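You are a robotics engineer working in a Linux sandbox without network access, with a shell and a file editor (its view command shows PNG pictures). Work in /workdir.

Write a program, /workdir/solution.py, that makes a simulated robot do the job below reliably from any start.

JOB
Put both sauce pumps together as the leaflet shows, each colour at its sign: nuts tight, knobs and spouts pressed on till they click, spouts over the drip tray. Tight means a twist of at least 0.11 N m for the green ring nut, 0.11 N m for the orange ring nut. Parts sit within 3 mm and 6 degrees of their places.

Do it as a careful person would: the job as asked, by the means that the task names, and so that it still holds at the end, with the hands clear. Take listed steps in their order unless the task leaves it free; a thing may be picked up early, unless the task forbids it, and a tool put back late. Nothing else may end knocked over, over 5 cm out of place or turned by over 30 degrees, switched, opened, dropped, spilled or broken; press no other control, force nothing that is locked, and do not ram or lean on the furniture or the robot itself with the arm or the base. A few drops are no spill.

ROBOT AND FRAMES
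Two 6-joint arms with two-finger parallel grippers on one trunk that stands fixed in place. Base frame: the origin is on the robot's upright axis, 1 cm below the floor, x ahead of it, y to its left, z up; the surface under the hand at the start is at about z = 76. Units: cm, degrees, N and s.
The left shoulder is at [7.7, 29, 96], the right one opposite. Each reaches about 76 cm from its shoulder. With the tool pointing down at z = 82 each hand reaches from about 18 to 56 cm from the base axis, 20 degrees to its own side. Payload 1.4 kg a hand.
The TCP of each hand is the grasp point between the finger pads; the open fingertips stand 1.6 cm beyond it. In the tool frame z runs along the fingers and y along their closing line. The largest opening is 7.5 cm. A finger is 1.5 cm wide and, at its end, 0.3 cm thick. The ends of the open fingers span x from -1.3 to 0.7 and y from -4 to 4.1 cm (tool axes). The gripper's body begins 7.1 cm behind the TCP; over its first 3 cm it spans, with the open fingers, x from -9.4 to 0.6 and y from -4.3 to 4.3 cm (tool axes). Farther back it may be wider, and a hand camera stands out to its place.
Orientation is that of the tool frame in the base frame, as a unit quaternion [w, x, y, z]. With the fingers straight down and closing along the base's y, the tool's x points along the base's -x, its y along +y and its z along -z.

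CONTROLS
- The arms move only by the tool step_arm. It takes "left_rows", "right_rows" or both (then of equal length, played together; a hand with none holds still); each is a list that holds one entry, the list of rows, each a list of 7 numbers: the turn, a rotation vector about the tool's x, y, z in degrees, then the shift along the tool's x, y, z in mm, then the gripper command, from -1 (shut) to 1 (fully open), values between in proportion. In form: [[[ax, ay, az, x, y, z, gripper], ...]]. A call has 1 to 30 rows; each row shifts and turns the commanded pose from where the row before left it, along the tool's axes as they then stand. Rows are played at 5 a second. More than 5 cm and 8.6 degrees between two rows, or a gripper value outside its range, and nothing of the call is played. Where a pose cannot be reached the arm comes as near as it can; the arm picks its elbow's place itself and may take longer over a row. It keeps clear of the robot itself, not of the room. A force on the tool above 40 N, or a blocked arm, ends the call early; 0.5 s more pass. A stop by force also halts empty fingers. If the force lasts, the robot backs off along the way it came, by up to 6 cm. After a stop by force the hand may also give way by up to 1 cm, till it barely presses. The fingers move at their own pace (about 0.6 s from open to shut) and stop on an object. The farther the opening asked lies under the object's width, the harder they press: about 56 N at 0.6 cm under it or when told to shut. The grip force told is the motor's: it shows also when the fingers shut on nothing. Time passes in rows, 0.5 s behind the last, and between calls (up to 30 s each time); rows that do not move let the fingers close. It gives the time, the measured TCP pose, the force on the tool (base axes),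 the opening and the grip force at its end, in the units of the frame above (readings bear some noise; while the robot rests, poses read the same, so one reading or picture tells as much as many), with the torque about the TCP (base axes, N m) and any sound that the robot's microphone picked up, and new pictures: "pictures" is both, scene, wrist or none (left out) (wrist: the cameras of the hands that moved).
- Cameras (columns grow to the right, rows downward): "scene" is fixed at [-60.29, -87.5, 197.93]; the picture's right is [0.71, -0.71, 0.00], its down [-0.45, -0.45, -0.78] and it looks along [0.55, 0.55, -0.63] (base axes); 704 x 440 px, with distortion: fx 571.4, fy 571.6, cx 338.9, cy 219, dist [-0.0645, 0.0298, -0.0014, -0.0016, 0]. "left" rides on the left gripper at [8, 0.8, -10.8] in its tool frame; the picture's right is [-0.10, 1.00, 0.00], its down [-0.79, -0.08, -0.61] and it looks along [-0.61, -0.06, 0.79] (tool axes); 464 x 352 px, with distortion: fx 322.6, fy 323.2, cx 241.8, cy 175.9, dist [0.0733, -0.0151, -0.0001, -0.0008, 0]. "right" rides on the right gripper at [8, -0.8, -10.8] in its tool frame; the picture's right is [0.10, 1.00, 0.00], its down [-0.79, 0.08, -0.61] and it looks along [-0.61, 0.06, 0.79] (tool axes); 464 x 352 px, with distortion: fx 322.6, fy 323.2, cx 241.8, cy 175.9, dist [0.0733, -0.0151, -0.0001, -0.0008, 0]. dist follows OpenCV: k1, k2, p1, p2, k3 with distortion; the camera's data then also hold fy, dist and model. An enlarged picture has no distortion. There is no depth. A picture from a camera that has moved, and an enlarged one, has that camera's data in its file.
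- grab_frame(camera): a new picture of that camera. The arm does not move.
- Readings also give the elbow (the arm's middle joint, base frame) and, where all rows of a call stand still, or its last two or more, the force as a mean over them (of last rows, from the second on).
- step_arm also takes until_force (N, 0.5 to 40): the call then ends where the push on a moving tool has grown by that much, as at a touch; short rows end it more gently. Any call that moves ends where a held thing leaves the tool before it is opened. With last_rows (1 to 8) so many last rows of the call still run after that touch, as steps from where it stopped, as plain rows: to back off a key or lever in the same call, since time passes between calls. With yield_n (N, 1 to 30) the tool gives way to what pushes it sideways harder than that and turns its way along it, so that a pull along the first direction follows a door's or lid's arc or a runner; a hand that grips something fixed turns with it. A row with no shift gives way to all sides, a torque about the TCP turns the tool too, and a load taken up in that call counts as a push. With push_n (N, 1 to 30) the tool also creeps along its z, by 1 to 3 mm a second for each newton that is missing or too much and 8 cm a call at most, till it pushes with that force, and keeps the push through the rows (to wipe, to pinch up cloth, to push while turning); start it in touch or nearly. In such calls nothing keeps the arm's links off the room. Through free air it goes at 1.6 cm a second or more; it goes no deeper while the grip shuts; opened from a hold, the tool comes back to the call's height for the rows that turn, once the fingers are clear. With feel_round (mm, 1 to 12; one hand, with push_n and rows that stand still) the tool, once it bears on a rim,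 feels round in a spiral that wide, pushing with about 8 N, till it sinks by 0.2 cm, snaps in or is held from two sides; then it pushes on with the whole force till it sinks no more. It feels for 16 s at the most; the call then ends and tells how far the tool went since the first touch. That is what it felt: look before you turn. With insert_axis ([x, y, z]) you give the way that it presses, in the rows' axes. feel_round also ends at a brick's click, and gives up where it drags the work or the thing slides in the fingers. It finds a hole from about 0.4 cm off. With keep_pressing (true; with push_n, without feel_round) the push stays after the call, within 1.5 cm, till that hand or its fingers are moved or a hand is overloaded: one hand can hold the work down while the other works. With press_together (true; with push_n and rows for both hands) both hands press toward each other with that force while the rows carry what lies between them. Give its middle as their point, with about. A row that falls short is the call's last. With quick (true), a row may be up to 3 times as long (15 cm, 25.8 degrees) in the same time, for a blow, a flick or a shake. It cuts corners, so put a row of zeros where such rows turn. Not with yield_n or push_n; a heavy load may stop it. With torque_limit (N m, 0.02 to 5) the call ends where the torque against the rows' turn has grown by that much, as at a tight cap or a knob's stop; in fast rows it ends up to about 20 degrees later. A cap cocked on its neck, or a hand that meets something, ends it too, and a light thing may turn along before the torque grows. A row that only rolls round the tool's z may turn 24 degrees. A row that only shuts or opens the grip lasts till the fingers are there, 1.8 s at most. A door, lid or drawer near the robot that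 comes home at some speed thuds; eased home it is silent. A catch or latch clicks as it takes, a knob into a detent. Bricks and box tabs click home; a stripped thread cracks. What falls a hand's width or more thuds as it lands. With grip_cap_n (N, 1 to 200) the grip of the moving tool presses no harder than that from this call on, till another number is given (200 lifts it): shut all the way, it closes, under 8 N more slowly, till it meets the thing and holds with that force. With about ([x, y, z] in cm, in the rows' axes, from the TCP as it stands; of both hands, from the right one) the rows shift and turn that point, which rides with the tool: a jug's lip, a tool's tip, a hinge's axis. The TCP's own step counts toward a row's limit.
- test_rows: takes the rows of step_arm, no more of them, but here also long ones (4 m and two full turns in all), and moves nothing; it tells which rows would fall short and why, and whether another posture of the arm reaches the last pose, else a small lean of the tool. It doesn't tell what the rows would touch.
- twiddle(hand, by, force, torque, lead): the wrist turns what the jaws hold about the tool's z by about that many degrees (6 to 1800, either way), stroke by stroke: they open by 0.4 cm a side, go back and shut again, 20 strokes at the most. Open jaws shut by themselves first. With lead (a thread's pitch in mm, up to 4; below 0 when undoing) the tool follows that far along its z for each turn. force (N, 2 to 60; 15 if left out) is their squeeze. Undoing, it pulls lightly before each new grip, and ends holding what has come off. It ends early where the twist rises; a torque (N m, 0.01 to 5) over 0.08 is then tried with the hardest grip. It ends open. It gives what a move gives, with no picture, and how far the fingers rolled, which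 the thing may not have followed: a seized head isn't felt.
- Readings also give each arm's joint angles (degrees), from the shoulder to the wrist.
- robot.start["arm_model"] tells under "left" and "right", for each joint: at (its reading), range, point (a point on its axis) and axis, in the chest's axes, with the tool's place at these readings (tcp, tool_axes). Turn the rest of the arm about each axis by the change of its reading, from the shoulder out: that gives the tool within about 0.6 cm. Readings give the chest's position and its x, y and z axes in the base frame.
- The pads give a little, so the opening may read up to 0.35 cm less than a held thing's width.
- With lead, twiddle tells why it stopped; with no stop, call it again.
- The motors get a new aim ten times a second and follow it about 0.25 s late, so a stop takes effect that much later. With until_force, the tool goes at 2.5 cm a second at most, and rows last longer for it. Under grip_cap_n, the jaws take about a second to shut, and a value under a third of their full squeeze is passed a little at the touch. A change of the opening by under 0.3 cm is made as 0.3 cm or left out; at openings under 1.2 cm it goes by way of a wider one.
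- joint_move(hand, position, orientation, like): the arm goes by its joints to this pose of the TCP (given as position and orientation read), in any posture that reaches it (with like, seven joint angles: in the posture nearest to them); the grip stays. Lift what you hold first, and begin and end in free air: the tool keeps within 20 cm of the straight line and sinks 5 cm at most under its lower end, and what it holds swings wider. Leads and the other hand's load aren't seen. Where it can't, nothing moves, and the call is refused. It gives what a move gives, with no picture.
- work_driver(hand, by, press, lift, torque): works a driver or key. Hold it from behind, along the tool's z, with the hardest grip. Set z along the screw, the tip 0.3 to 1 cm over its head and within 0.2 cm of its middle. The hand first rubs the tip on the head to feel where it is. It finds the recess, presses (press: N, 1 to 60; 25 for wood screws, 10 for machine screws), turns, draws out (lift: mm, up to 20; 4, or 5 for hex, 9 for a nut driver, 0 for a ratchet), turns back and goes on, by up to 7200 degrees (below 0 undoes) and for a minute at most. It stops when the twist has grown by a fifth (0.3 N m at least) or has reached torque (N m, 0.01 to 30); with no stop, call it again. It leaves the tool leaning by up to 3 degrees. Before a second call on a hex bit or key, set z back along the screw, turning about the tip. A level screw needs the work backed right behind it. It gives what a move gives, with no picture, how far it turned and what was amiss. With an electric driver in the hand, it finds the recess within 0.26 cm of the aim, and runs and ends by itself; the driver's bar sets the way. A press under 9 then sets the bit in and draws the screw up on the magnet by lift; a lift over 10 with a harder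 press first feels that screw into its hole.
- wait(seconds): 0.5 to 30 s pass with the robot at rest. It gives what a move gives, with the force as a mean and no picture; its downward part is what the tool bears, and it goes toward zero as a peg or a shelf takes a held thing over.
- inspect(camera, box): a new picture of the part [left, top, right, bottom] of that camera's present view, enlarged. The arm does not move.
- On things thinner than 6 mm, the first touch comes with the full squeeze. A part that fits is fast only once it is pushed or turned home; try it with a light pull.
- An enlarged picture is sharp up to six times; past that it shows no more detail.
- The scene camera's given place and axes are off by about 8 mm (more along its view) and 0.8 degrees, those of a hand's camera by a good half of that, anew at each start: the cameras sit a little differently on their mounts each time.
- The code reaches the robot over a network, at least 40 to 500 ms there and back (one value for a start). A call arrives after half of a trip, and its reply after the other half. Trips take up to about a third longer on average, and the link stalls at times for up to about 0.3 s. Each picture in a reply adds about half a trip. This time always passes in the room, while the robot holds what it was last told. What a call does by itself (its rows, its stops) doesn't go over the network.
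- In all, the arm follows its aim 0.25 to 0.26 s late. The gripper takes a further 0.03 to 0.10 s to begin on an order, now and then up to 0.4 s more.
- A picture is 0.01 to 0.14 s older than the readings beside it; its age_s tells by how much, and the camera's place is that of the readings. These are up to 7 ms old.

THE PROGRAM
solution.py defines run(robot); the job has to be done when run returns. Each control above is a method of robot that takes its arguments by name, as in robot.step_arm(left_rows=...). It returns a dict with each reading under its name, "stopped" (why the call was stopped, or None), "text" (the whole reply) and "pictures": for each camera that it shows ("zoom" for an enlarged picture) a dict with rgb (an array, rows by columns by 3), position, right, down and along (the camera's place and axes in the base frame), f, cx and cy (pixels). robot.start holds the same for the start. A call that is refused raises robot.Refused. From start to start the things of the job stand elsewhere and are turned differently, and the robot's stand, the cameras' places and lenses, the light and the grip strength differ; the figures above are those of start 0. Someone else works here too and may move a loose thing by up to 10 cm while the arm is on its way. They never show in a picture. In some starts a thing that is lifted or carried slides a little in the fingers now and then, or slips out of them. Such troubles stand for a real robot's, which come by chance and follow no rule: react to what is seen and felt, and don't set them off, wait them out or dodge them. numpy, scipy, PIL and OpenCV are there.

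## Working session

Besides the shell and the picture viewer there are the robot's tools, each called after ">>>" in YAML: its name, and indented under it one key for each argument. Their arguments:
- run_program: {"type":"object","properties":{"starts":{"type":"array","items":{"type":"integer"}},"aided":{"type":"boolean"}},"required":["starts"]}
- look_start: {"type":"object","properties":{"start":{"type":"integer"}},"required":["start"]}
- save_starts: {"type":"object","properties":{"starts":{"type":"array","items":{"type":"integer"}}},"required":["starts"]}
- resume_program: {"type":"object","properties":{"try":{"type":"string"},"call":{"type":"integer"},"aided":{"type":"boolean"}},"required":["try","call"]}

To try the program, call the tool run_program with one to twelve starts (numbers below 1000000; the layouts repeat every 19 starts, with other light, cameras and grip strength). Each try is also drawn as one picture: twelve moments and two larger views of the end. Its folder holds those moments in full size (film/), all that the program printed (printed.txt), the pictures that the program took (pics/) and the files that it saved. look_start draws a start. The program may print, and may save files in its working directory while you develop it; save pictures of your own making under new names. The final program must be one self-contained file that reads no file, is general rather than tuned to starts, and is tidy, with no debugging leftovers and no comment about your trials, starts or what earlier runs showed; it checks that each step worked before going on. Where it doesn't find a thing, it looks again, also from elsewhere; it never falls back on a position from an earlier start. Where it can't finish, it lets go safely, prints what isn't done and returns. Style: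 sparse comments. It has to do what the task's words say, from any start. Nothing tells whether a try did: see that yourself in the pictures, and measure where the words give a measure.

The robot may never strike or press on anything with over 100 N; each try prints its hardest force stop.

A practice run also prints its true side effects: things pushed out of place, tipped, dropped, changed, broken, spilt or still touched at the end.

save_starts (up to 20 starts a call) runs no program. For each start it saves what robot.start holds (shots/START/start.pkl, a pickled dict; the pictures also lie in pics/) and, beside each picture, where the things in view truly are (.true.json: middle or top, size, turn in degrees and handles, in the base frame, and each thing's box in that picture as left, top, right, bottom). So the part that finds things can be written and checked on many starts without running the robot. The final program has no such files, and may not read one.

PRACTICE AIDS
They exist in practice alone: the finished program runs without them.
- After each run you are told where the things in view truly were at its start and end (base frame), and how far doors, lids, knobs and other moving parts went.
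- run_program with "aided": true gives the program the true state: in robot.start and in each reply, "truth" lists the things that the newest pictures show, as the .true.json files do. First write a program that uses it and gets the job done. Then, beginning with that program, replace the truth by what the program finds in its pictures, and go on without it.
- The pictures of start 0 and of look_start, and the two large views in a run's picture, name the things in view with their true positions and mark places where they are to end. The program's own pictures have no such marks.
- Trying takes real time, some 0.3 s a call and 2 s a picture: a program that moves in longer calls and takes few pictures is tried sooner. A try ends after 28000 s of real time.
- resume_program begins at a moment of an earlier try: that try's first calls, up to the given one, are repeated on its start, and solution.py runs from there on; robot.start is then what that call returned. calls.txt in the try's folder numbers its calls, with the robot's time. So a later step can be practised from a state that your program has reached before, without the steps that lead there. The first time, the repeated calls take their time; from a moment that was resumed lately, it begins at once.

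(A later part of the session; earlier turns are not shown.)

```bash
cd /workdir && ls && wc -l src/*.py && cat src/j_job.py
```

```text
build.py
dev
e.py
ed.py
lg.sh
mont.py
pics
runs
see.py
shots
solution.py
src
src_026
src_027
start0
tro.sh
  249 src/a_geometry.py
  196 src/b_shapes.py
   60 src/c_kin.py
   91 src/d_vision.py
  312 src/e_world.py
  237 src/f_arm.py
  146 src/g_parts.py
  217 src/h_scene.py
  106 src/i_plan.py
  348 src/j_job.py
 1962 total


# ---------------------------------------------------------------- the job

IN_GRIP = np.r_[0.06, 0.03, 0.06, np.radians([0.7, 1.0, 1.0])]
SLID = np.r_[0.4, 0.05, 0.4, np.radians([2, 6, 3.5])]
PITCH, TIGHT = 0.3, 0.33


class Job(Scene):
    def confirm(self, part):
        """Looks closely at a part that is about to be taken, and at its neighbours."""
        part.loosen(play(0.05, 0, 0, 0.5), pose(R=part.pose()[:3, :3].T))
        fit = self.sees(part.arm, part, 3.5)
        gone = [o.thing for o in fit.outlines if o.support < 0.12 and len(o.pixel) > 80] if fit else [part]
        for other in gone:
            if other is part or other in self.parts and not (other.done or other.faint):
                self.recall(other)
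                raise Trouble(f"the {other.name} was not where it had been")

    def recall(self, part):
        """Finds a part anew; if it has not moved, it is merely hard to see from close by."""
        arm, tray, before, part.lost = part.pump.arm, part.pump.tray, part.pose(), True
        self.park(arm.partner)
        arm.opening = FULL_OPENING
        self.face(arm, apply(tray.pose(), (0, 0, 2)), distance=36)
        if self.unmoved(arm, tray) or part.parent is not tray:
            part.faint = self.seek(part) and norm(between(before, part.pose())) < 0.6
        else:
            part.lost = False

    def seize(self, part, plan):
        arm, grasp = plan.arm, plan.grasp
        part.arm, part.width, part.spare = arm, plan.width, plan.spare
        hover = part.points()[:, 2].max() - (part.pose() @ grasp @ PAD)[2, 3] + 1.8
        self.park(arm.partner)
        arm.opening = min(part.width + 2 * part.spare, FULL_OPENING)
        arm.travel(raised(part.pose() @ grasp, hover + 1.5))
        self.confirm(part)
        arm.opening = min(part.width + part.spare, FULL_OPENING)
        arm.settle(raised(part.pose() @ grasp, hover), part.spare / 8)
        self.confirm(part)
        if arm.reach(part.pose() @ grasp, 0.25) > 0.6:
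            raise Trouble(f"the {arm.hand} hand met something at the {part.name}")
        arm.grip(0, part.kind.squeeze)
        part.faint = False
        if not part.gripped():
            part.higher += 0.12 if arm.width > part.width else -0.12
            raise Trouble(f"the {arm.hand} hand missed the {part.name}")
        part.origin, held = part.pose(), inv(arm.tool.pose()) @ part.pose()
        held = shift(y=-(held @ grasp @ PAD)[1, 3]) @ held
        part.put(arm.tool, held, IN_GRIP * (1 + 2 * lies(part.origin)), inv(held) @ PAD)

    def take(self, part, plan):
        height = max(3.5, part.depth() + 1 - part.rise()) if part.miss() < 1.5 else 3.5
        self.seize(part, plan)
        part.arm.move(raised(part.arm.goal(), height), 0.6)
        self.check_grip(part)

    def check_grip(self, part):
        if not part.gripped():
            raise Trouble(f"the {part.name} is not in the {part.arm.hand} hand")

    def fetch(self, part):
        planner = Planner(self, part)
        plan = planner.to_seat(part.pose())
        if not plan:
            plan = planner.to_stopover()
            self.take(part, plan)
            self.put_down(part, plan.goal)
            plan = planner.to_seat(plan.goal)
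        self.take(part, plan)
        part.spin = yaw_of(inv(part.seat()) @ plan.goal)

    def put_down(self, part, T):
        arm = part.arm
        arm.travel(raised(T, 4) @ inv(part.T))
        self.world.accept(self.fit_held(part, [arm.picture()]))
        arm.settle(raised(T, 3) @ inv(part.T), 0.1, part.T[:3, 3])
        arm.move(raised(T, -0.3) @ inv(part.T), 0.3, free=False)
        self.check_grip(part)
        part.set_down(T)
        self.leave(part, part.points()[:, 2].max())

    def leave(self, part, top):
        arm = part.arm
        arm.grip(part.width + 0.75 * part.spare)
        if tilt_of(arm.goal()) < 112:
            arm.move(arm.goal() @ shift(z=-2.5), 0.5)
        arm.move(raised(arm.goal(), top + 3 - (arm.goal() @ PAD)[2, 3]), 0.6)

    def carrying(self, part, height):
        """The tool's pose that holds a part at some height on the way to its seat."""
        return part.on_way(height) @ inv(part.T)

    def bring(self, part, swing):
        """Carries a part to over its place, if it can be done at a height that clears all of the station."""
        arm = part.arm
        for _ in range(3):
            self.park(arm.partner)
            cloud, seat = arm.obstacles(), part.seat()[2, 3]
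            top = max(apply(t.pose(), t.shape.cloud)[:, 2].max() for t in self.world.things() if t.rests_on(self.station))
            poses = [self.carrying(part, z - seat) for z in np.linspace(top + 1.5, part.mouth()[2] + 1.2, 6)]
            arm.travel(next((T for T in poses if arm.margin(T) > 4 and arm.room(T, cloud) > 1), poses[-1]))
            self.check_grip(part)
            self.stand_by(arm.partner, part.mouth(), swing)
            if self.unmoved(arm.partner, self.station):
                return
        raise Trouble("the station does not stay in its place")

    def fit_held(self, part, pictures):
        """Allows for the part having sunk, swung or spun between the fingers."""
        slides = [PAD @ turn(Y, angle) @ inv(PAD) @ part.T @ shift(z=-sunk) for sunk in (0, 0.6) for angle in (0, -8, 8, -16, 16, -26, 26)]
        spins = [part.T @ turn(Z, angle) for angle in (-12, 12, -28, 28) if part.kind.period]
        return self.likeliest(part, slides + spins + [part.T @ shift(z=-1.2)], SLID, pictures, inv(part.T) @ PAD)

    def sight(self, part):
        """Both hands look closely at a part and the mouth that it is to enter."""
        self.check_grip(part)
        points = np.vstack([part.points(), part.mouth() + ring(2, -1.5, 4)])
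        fit = self.fit_held(part, [arm.picture(points[points[:, 2] > part.mouth()[2] - 4]) for arm in self.arms])
        if fit.score(self.station) < 0.35:
            raise Trouble(f"the place of the {part.name} is not in sight")
        self.world.accept(fit)
        return fit

    def jostled(self, pump):
        self.station.loosen(play(0.08, 0, 0, 0.4))
        for part in self.parts:
            if part.pump is pump and part.done:
                part.rattle()

    def work_in(self, part, goal):
        """Lowers a part, then presses lightly and rubs ever more widely, till it has sunk to a height over its seat."""
        part.arm.move(self.carrying(part, goal - 0.4), 0.3, free=False)
        for radius in (0, 0.2, 0.35, 0.5):
            if part.rise() < goal:
                break
            T = self.carrying(part, part.rise() - 0.6)
            part.arm.bear(T, (T @ part.T)[:3, 3], 1.8, radius, 6 * radius * bool(part.kind.period))
        return part.rise() < goal

    def lower(self, part):
        kind = part.kind
        stages = [part.depth() - kind.recess - 0.5, kind.release + 0.15]
        entered = all(self.work_in(part, goal) for goal in stages if goal >= stages[1])
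        return entered and (kind.fixing != "clicks" or lies(part.origin) or self.press(part))

    def insert(self, part):
        arm, accuracy = part.arm, part.kind.accuracy
        self.jostled(part.pump)
        self.sight(part)
        for _ in range(3):
            for _ in range(3):
                arm.settle(self.carrying(part, part.depth() + 0.5), accuracy, part.T[:3, 3])
                self.sight(part)
                if part.miss() < 1.3 * accuracy:
                    break
            if self.lower(part):
                return
            part.loosen(IN_GRIP, inv(part.T) @ PAD)
            self.jostled(part.pump)
            self.sight(part)
            arm.move(self.carrying(part, part.depth() + 1), 0.5, free=False)
        raise Trouble(f"the {part.name} does not go in")

    def press(self, part):
        """Pushes a part down ever harder, till it clicks, and eases off."""
        arm, T = part.arm, self.carrying(part, 0)
        foot, clicks = (T @ part.T)[:3, 3], arm.clicks
        for force in range(6, 50, 2):
            arm.bear(T, foot, force)
            part.fast = arm.clicks > clicks
            if part.fast or norm(arm.force) > 34:
                break
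        arm.run([arm.tool.joints(T)] * 8, False, np.outer(np.linspace(1, 0, 8), arm.strain(T, foot, force)))
        return part.fast

    def straighten(self, part):
        """Turns a part that has clicked in askew."""
        plan = Planner(self, part).carry(part.pose(), [part.seat()], 5)
        if not plan:
            raise Trouble(f"no way to turn the {part.name}")
        self.seize(part, plan)
        part.arm.move(self.carrying(part, 0), 0.3, free=False)

    def stroke(self, nut):
        """The angles, in the order of tightening, through which the hand can swing round the nut."""
        arm = nut.arm
        cloud = arm.obstacles(nut.pump.parts.values())

        def free(angle):
            poses = [nut.hand(angle, rise) for rise in (0, 1.5)]
            return all(arm.margin(T) > 4 and arm.apart(T) > 20 and arm.room(T, cloud, 5.4) > 0.6 for T in poses)

        runs = [list(run) for good, run in itertools.groupby(range(120, -121, -8), free) if good]
        angles = max(runs, key=len, default=[])
        if len(angles) < 4:
            raise Trouble(f"no room to turn the {nut.name}")
        spare = max(0, len(angles) - 20) // 2
        return np.array(angles[spare:len(angles) - spare])

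    def regrip(self, nut, angle, to_angle):
        arm, rise = nut.arm, nut.rise()
        arm.grip(nut.width + 1.5)
        arm.follow([nut.hand(a, rise + 0.5) for a in np.linspace(angle, to_angle, abs(to_angle - angle) // 8 + 2)])
        self.jostled(nut.pump)
        nut.put(nut.base(), nut.home @ shift(z=rise), play(0.04, 0.02, 0.5, 1))
        self.look(arm, apply(nut.seat(), ring(3, 0, 6)))
        arm.reach(nut.hand(to_angle, nut.rise()), 0.3)
        arm.grip(0, 21)
        self.check_grip(nut)

    def twist(self, nut, angles):
        """Turns the gripped nut through the angles, or till it resists; gives the angle reached and whether it did."""
        arm, rise = nut.arm, nut.rise()
        height = (inv(nut.seat()) @ arm.tool.pose() @ inv(nut.grasp))[2, 3]
        for some in np.array_split(angles[1:], len(angles) // 2 if rise < 0.2 else 1):
            sunk = PITCH * (angles[0] - some) / 360
            path = [nut.hand(a, height - 0.1 - down) for a, down in zip(some, sunk)]
            arm.run([arm.tool.joints(T) for T in path], False, [arm.strain(T, nut.seat()[:3, 3], 2.5) for T in path])
            resists = arm.torque[2] > TIGHT
            if resists:
                break
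        arm.move(nut.hand(some[-1] + 2 * resists, height - sunk[-1]), free=False)
        nut.T = nut.home @ shift(z=max(rise - 0.95 * sunk[-1], 0))
        return some[-1], resists

    def screw(self, nut):
        """Turns the nut down stroke by stroke, till it resists and does so again from a new grip.

        The grip is light enough to slip before the thread is strained."""
        arm, angle, resisted = nut.arm, 0, False
        self.park(arm.partner)
        angles = self.stroke(nut)
        if arm.opening:
            arm.opening = nut.width + 2
            arm.travel(nut.hand(0, nut.depth() + 1.5))
            self.look(arm)
            arm.move(nut.hand(0, nut.rise() + 0.5), 0.5)
        for _ in range(1800 // np.ptp(angles) + 2):
            self.regrip(nut, angle, angles[0])
            angle, resists = self.twist(nut, angles)
            if resists and resisted and angles[0] - angle <= 48:
                return
            resisted = resists
        raise Trouble(f"the {nut.name} does not get tight")

    def check_seat(self, part):
        """Looks whether a part sits in its place, or has stuck on the way in."""
        kind = part.kind
        if kind.fixing == "sinks":
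            part.T = part.home @ shift(z=min(kind.release, part.depth() - 0.2))
            if self.sees(part.arm, part):
                raise Trouble(f"the {part.name} has not sunk into its barrel")
            part.T = part.home
            return
        stuck = [part.home @ shift(z=rise) for rise in np.arange(0, part.depth() + 0.3, 0.35)]
        stuck += [part.T @ turn(Z, angle) for angle in (0, -12, 12, -28, 28) if kind.period]
        for swing in (0, 30, -30, None):
            points = part.points()
            pictures = [arm.picture(points[points[:, 2] > points[:, 2].max() - 5], 2.5) for arm in self.arms]
            fit = self.likeliest(part, stuck, play(0.3, 0.2, 4, 5), pictures)
            if fit.proof(part) > GLIMPSED:
                break
            if swing is None:
                part.lost = not part.fast
                raise Trouble(f"the {part.name} is not to be seen in its place")
            self.park(part.arm.partner)
            self.face(part.arm, part.mouth(), swing, 20, 26)
        self.world.accept(fit)
        offset = inv(part.home) @ part.T
        askew = tilt_of(offset) > 4 + 2 * kind.loose[2] or kind.period and abs(yaw_of(offset)) > 4.5
        if abs(offset[2, 3]) > 0.27 or askew or kind.fixing == "clicks" and not part.fast:
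            raise Trouble(f"the {part.name} is not properly in its place")

    def attempt(self, part, swing):
        if part.lost and not self.seek(part):
            raise Trouble(f"the {part.name} was not found")
        if not part.fast:
            if not part.held():
                self.fetch(part)
            self.bring(part, swing)
            self.insert(part)
            self.check_grip(part)
        elif part.kind.period and abs(yaw_of(part.T)) > 3:
            self.straighten(part)
        if part.held():
            self.jostled(part.pump)
            part.settle_in()
        if part.kind.fixing == "screws":
            self.screw(part)
        if not part.arm.opening:
            self.leave(part, max(part.mouth()[2], part.points()[:, 2].max()))
        part.loosen(play(z=0.12))
        self.check_seat(part)

    def recover(self, part):
        """Takes stock after a mishap and lifts the hand clear."""
        arm = part.arm
        if part.held() and part.fast:
            part.settle_in()
        if part.held() and not part.gripped():
            part.set_down(part.pose())
            part.lost = True
        if not part.held() and not arm.opening:
            arm.grip(max(arm.width, part.width) + 1.2)
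        arm.rise_clear()

    def install(self, part):
        for number, swing in enumerate((0, 0, -20, 15, -35, 0, 15, -20, 0)):
            try:
                if number:
                    self.recover(part)
                self.attempt(part, swing)
                part.done = True
                return
            except Trouble as trouble:
                print(f"Trouble: {trouble}.")
        raise Trouble(f"the {part.name} could not be fitted")

    def withdraw(self):
        """Puts back whatever is still held and takes both hands clear."""
        for part in filter(Part.held, self.parts):
            with contextlib.suppress(Trouble):
                self.recover(part)
                self.park(part.arm.partner)
                if part.held():
                    self.put_down(part, part.origin)
        for arm in sorted(self.arms, key=lambda arm: -abs(arm.goal()[1, 3] - self.station.pose()[1, 3])):
            with contextlib.suppress(Trouble):
                if not arm.opening and not any(part.parent is arm.tool for part in self.parts):
                    arm.grip(arm.width + 1.2)
                self.park(arm)


def run(robot):
    job = Job(robot)
    try:
        job.survey()
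        for part in job.parts:
            job.install(part)
    except Trouble as trouble:
        print(f"Stopping: {trouble}.")
    finally:
        job.withdraw()
    missing = [part.name for part in job.parts if not part.done]
    print(f"Not fitted: {', '.join(missing)}." if missing else "Both pumps are put together.")
```

```bash
cd /workdir && cat src/h_scene.py src/g_parts.py
```

```text
# ---------------------------------------------------------------- finding things

GLIMPSED, SEEN = 0.3, 0.44


def disc(centre, radius, step):
    offsets = np.mgrid[-radius:radius:step, -radius:radius:step].reshape(2, -1).T
    return centre[:2] + offsets[norm(offsets) < radius]


class Scene:
    def __init__(self, robot):
        self.world = World()
        self.arms = [Arm(robot, self.world, hand) for hand in SIDE]
        self.arms[0].partner, self.arms[1].partner = self.arms[::-1]
        layout = Frame(self.world, "layout", self.world.table, shift(44, 3), play(10, 0, 0, 7))
        self.station = Frame(self.world, "station", layout, shift(), play(2, 0, 0, 3), station_shape())
        self.stand = Frame(self.world, "leaflet stand", layout, shift(), play(), stand_shape())
        self.station.lost = True
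        self.pumps = [Pump("green", GREEN, self.arms[0], layout, self.station),
                      Pump("orange", ORANGE, self.arms[1], layout, self.station)]
        self.parts = [pump.parts[kind.name] for kind in KINDS for pump in self.pumps]

    def fit(self, picture, group=None, change=None):
        others = [thing for thing in self.world.things() if not thing.rests_on(picture.camera.parent)]
        return self.world.fit([picture], [thing for thing in others if group and not thing.rests_on(group)], change)

    def look(self, arm, points=None, group=None):
        fit = self.fit(arm.picture(points), group)
        self.world.accept(fit)
        return fit

    def sees(self, arm, part, border=2.5):
        fit = self.fit(arm.picture(part.points(), border))
        if fit.proof(part) > (SEEN / 2 if part.faint else SEEN):
            self.world.accept(fit)
            return fit
        return None

    def likeliest(self, part, poses, sigma, pictures, about=np.eye(4)):
        """Puts a part where it best explains the pictures: as it is, unless one of the poses does clearly better."""
        best = self.world.fit(pictures), part.T, self.world.P.copy()
        score = best[0].score(part) + 0.12
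        for T in poses if score < 0.72 else ():
            part.put(part.parent, T, sigma, about)
            fit = self.world.fit(pictures)
            if fit.score(part) > score:
                best, score = (fit, T, self.world.P.copy()), fit.score(part)
            if score > 0.72:
                break
        fit, part.T, self.world.P = best
        return fit

    def face(self, arm, target, swing=0, lean=5, distance=32, row=0.42):
        arm.travel(arm.viewpoint(target, distance, arm.heading(target) + arm.side * swing, lean, row))

    def sight_fingers(self, arm, tray):
        """Finds how the camera sits on its hand, from the fingertips seen against the tray."""
        skip = [thing for thing in self.world.things() if thing.parent is not arm.tool]
        arm.opening, arm.sighted = 5.0, True
        for x, swing in ((-6, 0), (-8, 25), (-3, -25)):
            self.face(arm, apply(tray.pose(), (x, 0, 0)), swing, 0, 30, 0.85)
            picture, changes = arm.picture(), np.zeros((25, len(self.world.P)))
            changes[:, arm.camera.at][:, :2] = list(itertools.product(np.linspace(-0.8, 0.8, 5), repeat=2))
            fit = max((self.world.fit([picture], skip, change, 0.3) for change in changes), key=lambda f: f.score(arm.tool))
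            if fit.score(arm.tool) > 0.4:
                self.world.accept(fit)
                return
        raise Trouble(f"the {arm.hand} camera does not show its fingertips")

    def spot(self, arm, thing, radius):
        """Looks for a tray or the station when the camera's own place is still in doubt."""
        picture, T, was_lost = arm.picture(), thing.pose(), thing.lost
        thing.lost = False
        xy = disc(T[:3, 3], radius, radius / 28)
        turns = [turn(Z, yaw_of(T) + angle) for angle in range(-16, 17, 4)]
        guesses = self.world.sightings(picture, thing, np.c_[xy, np.full(len(xy), T[2, 3])], turns, radius / 28, 4)
        fits = [self.fit(picture, thing, self.world.guess(picture, thing, guess)) for _, guess in guesses]
        scores = [fit.score(thing) for fit in fits]
        if max(scores) < 0.45:
            thing.lost = was_lost
            return False
        self.world.accept(fits[np.argmax(scores)])
        return True

    def find(self, arm, thing, radius):
        for x, y, swing in ((-2, 0, 0), (-9, 8, 10), (-9, -8, -10), (7, 0, 20), (-2, 0, -25)):
            self.face(arm, apply(thing.pose(), (x, y, 2)), swing, distance=36)
            if self.spot(arm, thing, radius):
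                return
        raise Trouble(f"the {thing.name} was not found")

    def survey(self):
        for arm in self.arms:
            arm.opening = 1.5
            arm.move(tool_pose((27, arm.side * 27, 104), 0, 12))
        for pump in self.pumps:
            arm, tray, outlines = pump.arm, pump.tray, []
            arm.gauge_friction()
            self.find(arm, tray, 24)
            self.sight_fingers(arm, tray)
            arm.opening = FULL_OPENING
            for x, swing, lean in ((0, 0, 0), (-4, 35, 10), (8, 0, 20), (-4, -30, 5)):
                self.face(arm, apply(tray.pose(), (x, 0, 2)), swing, lean)
                outlines += self.look(arm, group=tray).outlines
            for part in self.parts:
                if part.parent is tray:
                    part.lost = np.median([o.support for o in outlines if o.thing is part] or [0]) < GLIMPSED
            self.find(arm, self.station, 10)
            self.park(arm)
        for part in sorted(self.parts, key=lambda part: -part.height):
            if part.lost:
                self.seek(part)
        self.share_out([pump.parts["ball"] for pump in self.pumps])

    def share_out(self, twins):
        """Of two parts that are alike, each pump gets the one on its side."""
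        left, right = (part.pose() for part in twins)
        if left[1, 3] < right[1, 3] and not any(part.lost for part in twins):
            for part, T in zip(twins, (right, left)):
                part.set_down(T)

    def tour(self, part):
        """Views from which to search: round where a part was last known to be, then over all of the table."""
        last = part.pose()[:3, 3]
        for x, y, swing in ((0, -2, 0), (0, -2, 35), (-2, -12, 0), (12, -2, -20), (0, 10, -20), (-10, 0, 20)):
            yield part.arm, last[:2] + [x, part.arm.side * y], swing, disc(last, 20, 0.25)
        for arm, (x, y, swing) in itertools.product((part.arm, part.arm.partner), (
                (-12, 4, 0), (-12, 24, -20), (0, 16, 30), (0, 36, 0), (14, 28, 20), (14, 10, -25), (-20, 14, 20))):
            target = apply(self.station.pose(), (x, arm.side * y, 0))
            yield arm, target[:2], swing, disc(target, 25, 0.25)

    def seek(self, part):
        last, tried, part.faint = part.pose(), [], False
        for arm, target, swing, places in self.tour(part):
            with contextlib.suppress(Trouble):
                part.lost = True
                self.park(arm.partner)
                arm.opening = FULL_OPENING
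                self.face(arm, self.world.floor(target[None])[0], swing, 5, 36, 0.55)
                picture = arm.picture()
                self.world.accept(self.fit(picture))
                for T in self.candidates(picture, part, places, last):
                    if sum(norm(between(T, earlier)) < 0.6 for earlier in tried) < 2:
                        tried.append(T)
                        part.set_down(T)
                        if self.sees(arm, part):
                            self.see_again(arm, part)
                            return True
        part.set_down(last)
        part.lost = True
        return False

    def see_again(self, arm, part):
        """Makes sure of a find from another side."""
        middle = part.points().mean(0)
        first = unit(arm.camera.pose()[:3, 3] - middle)
        for swing, lean in ((-30, 20), (35, 20), (0, 0)):
            T = arm.viewpoint(middle, 27, arm.heading(middle) + arm.side * swing, lean, 0.6)
            if norm(unit((T @ arm.camera.T)[:3, 3] - middle) - first) > 0.2 or not swing:
                arm.travel(T)
                self.world.accept(self.world.fit([arm.picture()], [part]))
                if self.sees(arm, part):
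                    if lies(part.pose()):
                        part.T = raised(part.T, max(0, (self.world.floor(part.points()[:, :2]) - part.points())[:, 2].max()))
                    return
        raise Trouble(f"that was not the {part.name}")

    def candidates(self, picture, part, xy, last):
        """The poses at which a picture may show a lost part: standing, then fallen, the likeliest first."""
        def sightings(posture, period, count):
            turns = [turn(Z, angle) @ posture for angle in range(0, period or 1, 6)]
            part.lost = False
            return [T for _, T in self.world.sightings(picture, part, places, turns, 0.25, count)
                    if self.world.gap(apply(T, part.shape.cloud), others) > -0.45]

        def ranked(poses):
            found = []
            for T in poses:
                part.set_down(T)
                fit = self.fit(picture)
                found.append((fit.proof(part) + GLIMPSED * (T is last), part.locate(fit.change, {})[0]))
            return [T for score, T in sorted(found, key=lambda entry: -entry[0])[:4] if score > 0.85 * GLIMPSED]

        others, places = [thing for thing in [self.station, *self.parts] if thing.known()], self.world.floor(xy)
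        places = places[picture.holds(picture.project(apply(inv(picture.camera.pose()), places + part.height / 3 * Z)))]
        if len(places):
            yield from ranked(sightings(np.eye(4), part.kind.period, 5) + [last, part.seat()])
            yield from ranked([T for posture in part.falls for T in sightings(posture, 360, 3)])

    def parking(self, arm):
        return tool_pose((28, arm.side * max(34, 34 + arm.side * self.station.pose()[1, 3] / 2), 102), 0, 12)

    def park(self, arm):
        if norm(between(arm.goal(), self.parking(arm))) > 3:
            arm.travel(self.parking(arm))

    def stand_by(self, arm, target, swing=0):
        """Takes a hand out of the other's way, to where it sees the work from the side."""
        arm.opening = FULL_OPENING
        arm.travel(arm.viewpoint(target, 39, yaw_of(self.station.pose()) - (68 + swing) * arm.side, 25, 0.9))

    def unmoved(self, arm, thing):
        """Looks whether a tray or the station still stands where it did, and finds it anew if not."""
        fit = self.fit(arm.picture())
        if fit.score(thing) > 0.45:
            self.world.accept(fit)
            return True
        before = thing.pose()
        thing.loosen(play(5, 0, 0, 10))
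        if not self.spot(arm, thing, 12):
            self.park(arm.partner)
            self.find(arm, thing, 14)
            return False
        return norm(between(before, thing.pose())) < 1


# ---------------------------------------------------------------- the parts

@dataclasses.dataclass
class Grip:
    """Where the finger pads can take a part."""
    z: float
    width: float
    x: float = 0.0
    every: int = 15        # degrees between the sides from which they can come
    penalty: float = 0.0


@dataclasses.dataclass
class Kind:
    name: str
    shape: object
    spot: tuple            # where to look for it first on the left tray
    grips: list
    period: int            # degrees after which it looks the same; 0 if round
    mouth: tuple           # the part, and the point of it, that it meets first
    seat: tuple            # the part, and the point of it, where its foot ends up
    loose: tuple = (0.03, 0.03, 0.3, 1.5)    # its play in the seat
    recess: float = 0.0    # how far above its foot it meets the mouth
    release: float = 0.0   # height above the seat at which it is let go
    accuracy: float = 0.08
    squeeze: float = 30.0
    fixing: str = "rests"
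    wobble: float = 0.3    # degrees by which it may lean as it stands


JAR_GRIPS = [Grip(6.6, 5.6, x, 180) for x in (-4.2, -2.5, 2.5, 4.2)]
LID_GRIPS = [Grip(1.5, 5.8, x, 180) for x in (-4, -2.4, -0.8, 0.8, 2.4, 4)] + [Grip(2.6, 2.36, SOCKET_X, penalty=25)]
BALL_GRIPS = [Grip(1.25, 1.6), Grip(1.42, 1.6, penalty=15), Grip(1.7, 1.5, penalty=60)]
KINDS = [
    Kind("jar", jar_shape, (12, -4.8), JAR_GRIPS, 180, ("pocket", 0, 4.6), ("pocket", 0, 0.85),
         loose=(0.13, 0.03, 0.2, 1)),
    Kind("lid", lid_shape, (12, 5.7), LID_GRIPS, 360, ("jar", 0, 8.5), ("jar", 0, 7.78),
         loose=(0.12, 0.03, 0.2, 1)),
    Kind("barrel", barrel_shape, (0, -6.8), [Grip(9.4, 3.0)], 90, ("lid", HOLE_X, 1.5), ("lid", HOLE_X, -6.35)),
    Kind("ball", ball_shape, (-9, -7.3), BALL_GRIPS, 0, ("barrel", 0, 9.7), ("barrel", 0, 0.6),
         release=9.45, accuracy=0.15, squeeze=15, fixing="sinks"),
    Kind("spring", spring_shape, (-9, -1.8), [Grip(3.3, 2.2)], 0, ("barrel", 0, 9.7), ("barrel", 0, 2.3),
         release=5.8, squeeze=15, fixing="sinks"),
    Kind("piston", piston_shape, (0, 0), [Grip(6.6, 1.0)], 0, ("barrel", 0, 9.7), ("barrel", 0, 6.35),
         loose=(0.05, 0.1, 5, 1), release=0.2),
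    Kind("nut", nut_shape, (-9, 9.7), [Grip(1.25, 3.95)], 0, ("piston", 0, 8.5), ("barrel", 0, 8.53),
         recess=1.3, release=0.95, fixing="screws"),
    Kind("collar", collar_shape, (-9, 3.7), [Grip(1.25, 2.2)], 0, ("piston", 0, 8.5), ("nut", 0, 1.7),
         loose=(0.07, 0.03, 0.3, 1), release=0.1),
    Kind("knob", knob_shape, (-3.5, 5.2), [Grip(1.3, 3.4)], 0, ("piston", 0, 8.5), ("piston", 0, 7.3),
         release=0.4, squeeze=55, fixing="clicks"),
    Kind("spout", spout_shape, (2.5, 10.4), [Grip(4.4, 1.16)], 360, ("lid", SOCKET_X, 2.8), ("lid", SOCKET_X, 1.5),
         loose=(0.03, 0.03, 0.5, 3), release=0.4, squeeze=55, fixing="clicks", wobble=1.6),
]

# how a part may lie or lean after a fall, and where it can be taken as it lies
FALLEN = {
    "barrel": ([turn(Y, 86.2), turn(Y, 17), turn(Y, 17) @ turn(Z, 45), turn(Y, 60)], [Grip(z, 3.0) for z in (9.3, 6, 4, 1.5)]),
    "spring": ([turn(Y, 90)], [Grip(3.1, 2.2), Grip(1.5, 2.2)]),
    "piston": ([turn(Y, tilt) for tilt in (95, 18, 42, 68)], [Grip(6.4, 1), Grip(7.7, 1, penalty=9), Grip(4.2, 1), Grip(0.7, 2.24)]),
    "collar": ([turn(Y, 90)], [Grip(1.1, 2.2)]),
    "spout": ([turn(X, 90), turn(X, -90)], [Grip(2.9, 1.16), Grip(3.6, 1.16)]),
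}


class Part(Frame):
    def __init__(self, pump, kind):
        spot = shift(kind.spot[0], pump.arm.side * kind.spot[1])
        super().__init__(pump.arm.world, f"{pump.name} {kind.name}", pump.tray, spot, play(0.15, 0.02, kind.wobble, 1.5),
                         kind.shape(pump.colour))
        self.pump, self.kind, self.arm = pump, kind, pump.arm
        self.height, self.spin, self.home = self.shape.cloud[:, 2].max(), 0, shift(kind.seat[1], 0, kind.seat[2])
        self.origin, self.grasp, self.width, self.spare, self.higher = self.pose(), np.eye(4), kind.grips[0].width, 1.6, 0.0
        self.lost, self.faint, self.fast, self.done = kind.name == "ball", False, False, False
        falls, self.side_grips = FALLEN.get(kind.name, ((), ()))
        self.falls = [self.resting(R) for R in falls]

    def resting(self, R):
        points = apply(R, self.shape.cloud)
        return shift(*-(points.min(0) + points.max(0))[:2] / 2, -points[:, 2].min()) @ R

    def set_down(self, T):
        sigma = play(0.3, 0.3, 7, 5) if tilt_of(T) > 8 else play(0.3, 0.1, self.kind.wobble, 5)
        self.put(self.world.table, inv(self.world.table.T) @ T, sigma, pose(self.shape.cloud.mean(0), T[:3, :3].T))
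        self.lost = False

    def held(self):
        return self.parent is self.arm.tool

    def gripped(self):
        return -0.55 < self.arm.width - self.width < 0.17

    def depth(self):
        return self.mouth()[2] - self.seat()[2, 3]

    def points(self):
        return apply(self.pose(), self.shape.cloud)

    def base(self):
        return self.pump.parts[self.kind.seat[0]]

    def seat(self):
        return self.base().pose() @ self.home

    def settle_in(self):
        """From now on the part belongs to its seat and no longer to the hand."""
        kind = self.kind
        rise = kind.release if kind.fixing in ("screws", "clicks") and not self.fast else 0
        askew = wrap(self.spin, kind.period) if kind.period else 0
        self.grasp, self.spin, self.fast = turn(Z, self.spin) @ inv(self.T), 0, self.fast or kind.fixing == "screws"
        self.put(self.base(), self.home @ shift(z=rise) @ turn(Z, askew), play(*kind.loose))

    def hand(self, angle, rise):
        return self.seat() @ shift(z=rise) @ turn(Z, angle) @ self.grasp

    def rattle(self):
        self.T = nudged(self.home, 0.6 * between(self.home, self.T))
        self.world.fade(self.at, 0.6, 0.8 * play(*self.kind.loose))

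    def rise(self):
        return apply(inv(self.seat()), self.pose()[:3, 3])[2]

    def on_way(self, height):
        """Straight over the mouth till it has entered, then toward the seat."""
        x, y, depth = apply(inv(self.seat()), self.mouth())
        share = np.clip(height / max(depth - self.kind.recess - 0.6, 0.3), 0, 1)
        return self.seat() @ shift(x * share, y * share, height) @ turn(Z, self.spin)

    def miss(self):
        return norm(self.pose()[:3, 3] - self.on_way(self.rise())[:3, 3])

    def mouth(self):
        name, x, z = self.kind.mouth
        return apply(self.pump.parts[name].pose(), (x, 0, z))


class Pump:
    def __init__(self, name, colour, arm, layout, station):
        self.name, self.colour, self.arm = name, colour, arm
        place = shift(-2.5, 22.5 * arm.side, 0.5)
        self.tray = Frame(arm.world, name + " tray", layout, place, play(2, 0.02, 0.05, 4), tray_shape(arm.side))
        self.tray.lost = True
        self.parts = {kind.name: Part(self, kind) for kind in KINDS}
        self.parts["pocket"] = Frame(arm.world, name + " pocket", station, shift(POCKET_X, POCKET_Y * arm.side), play())
```

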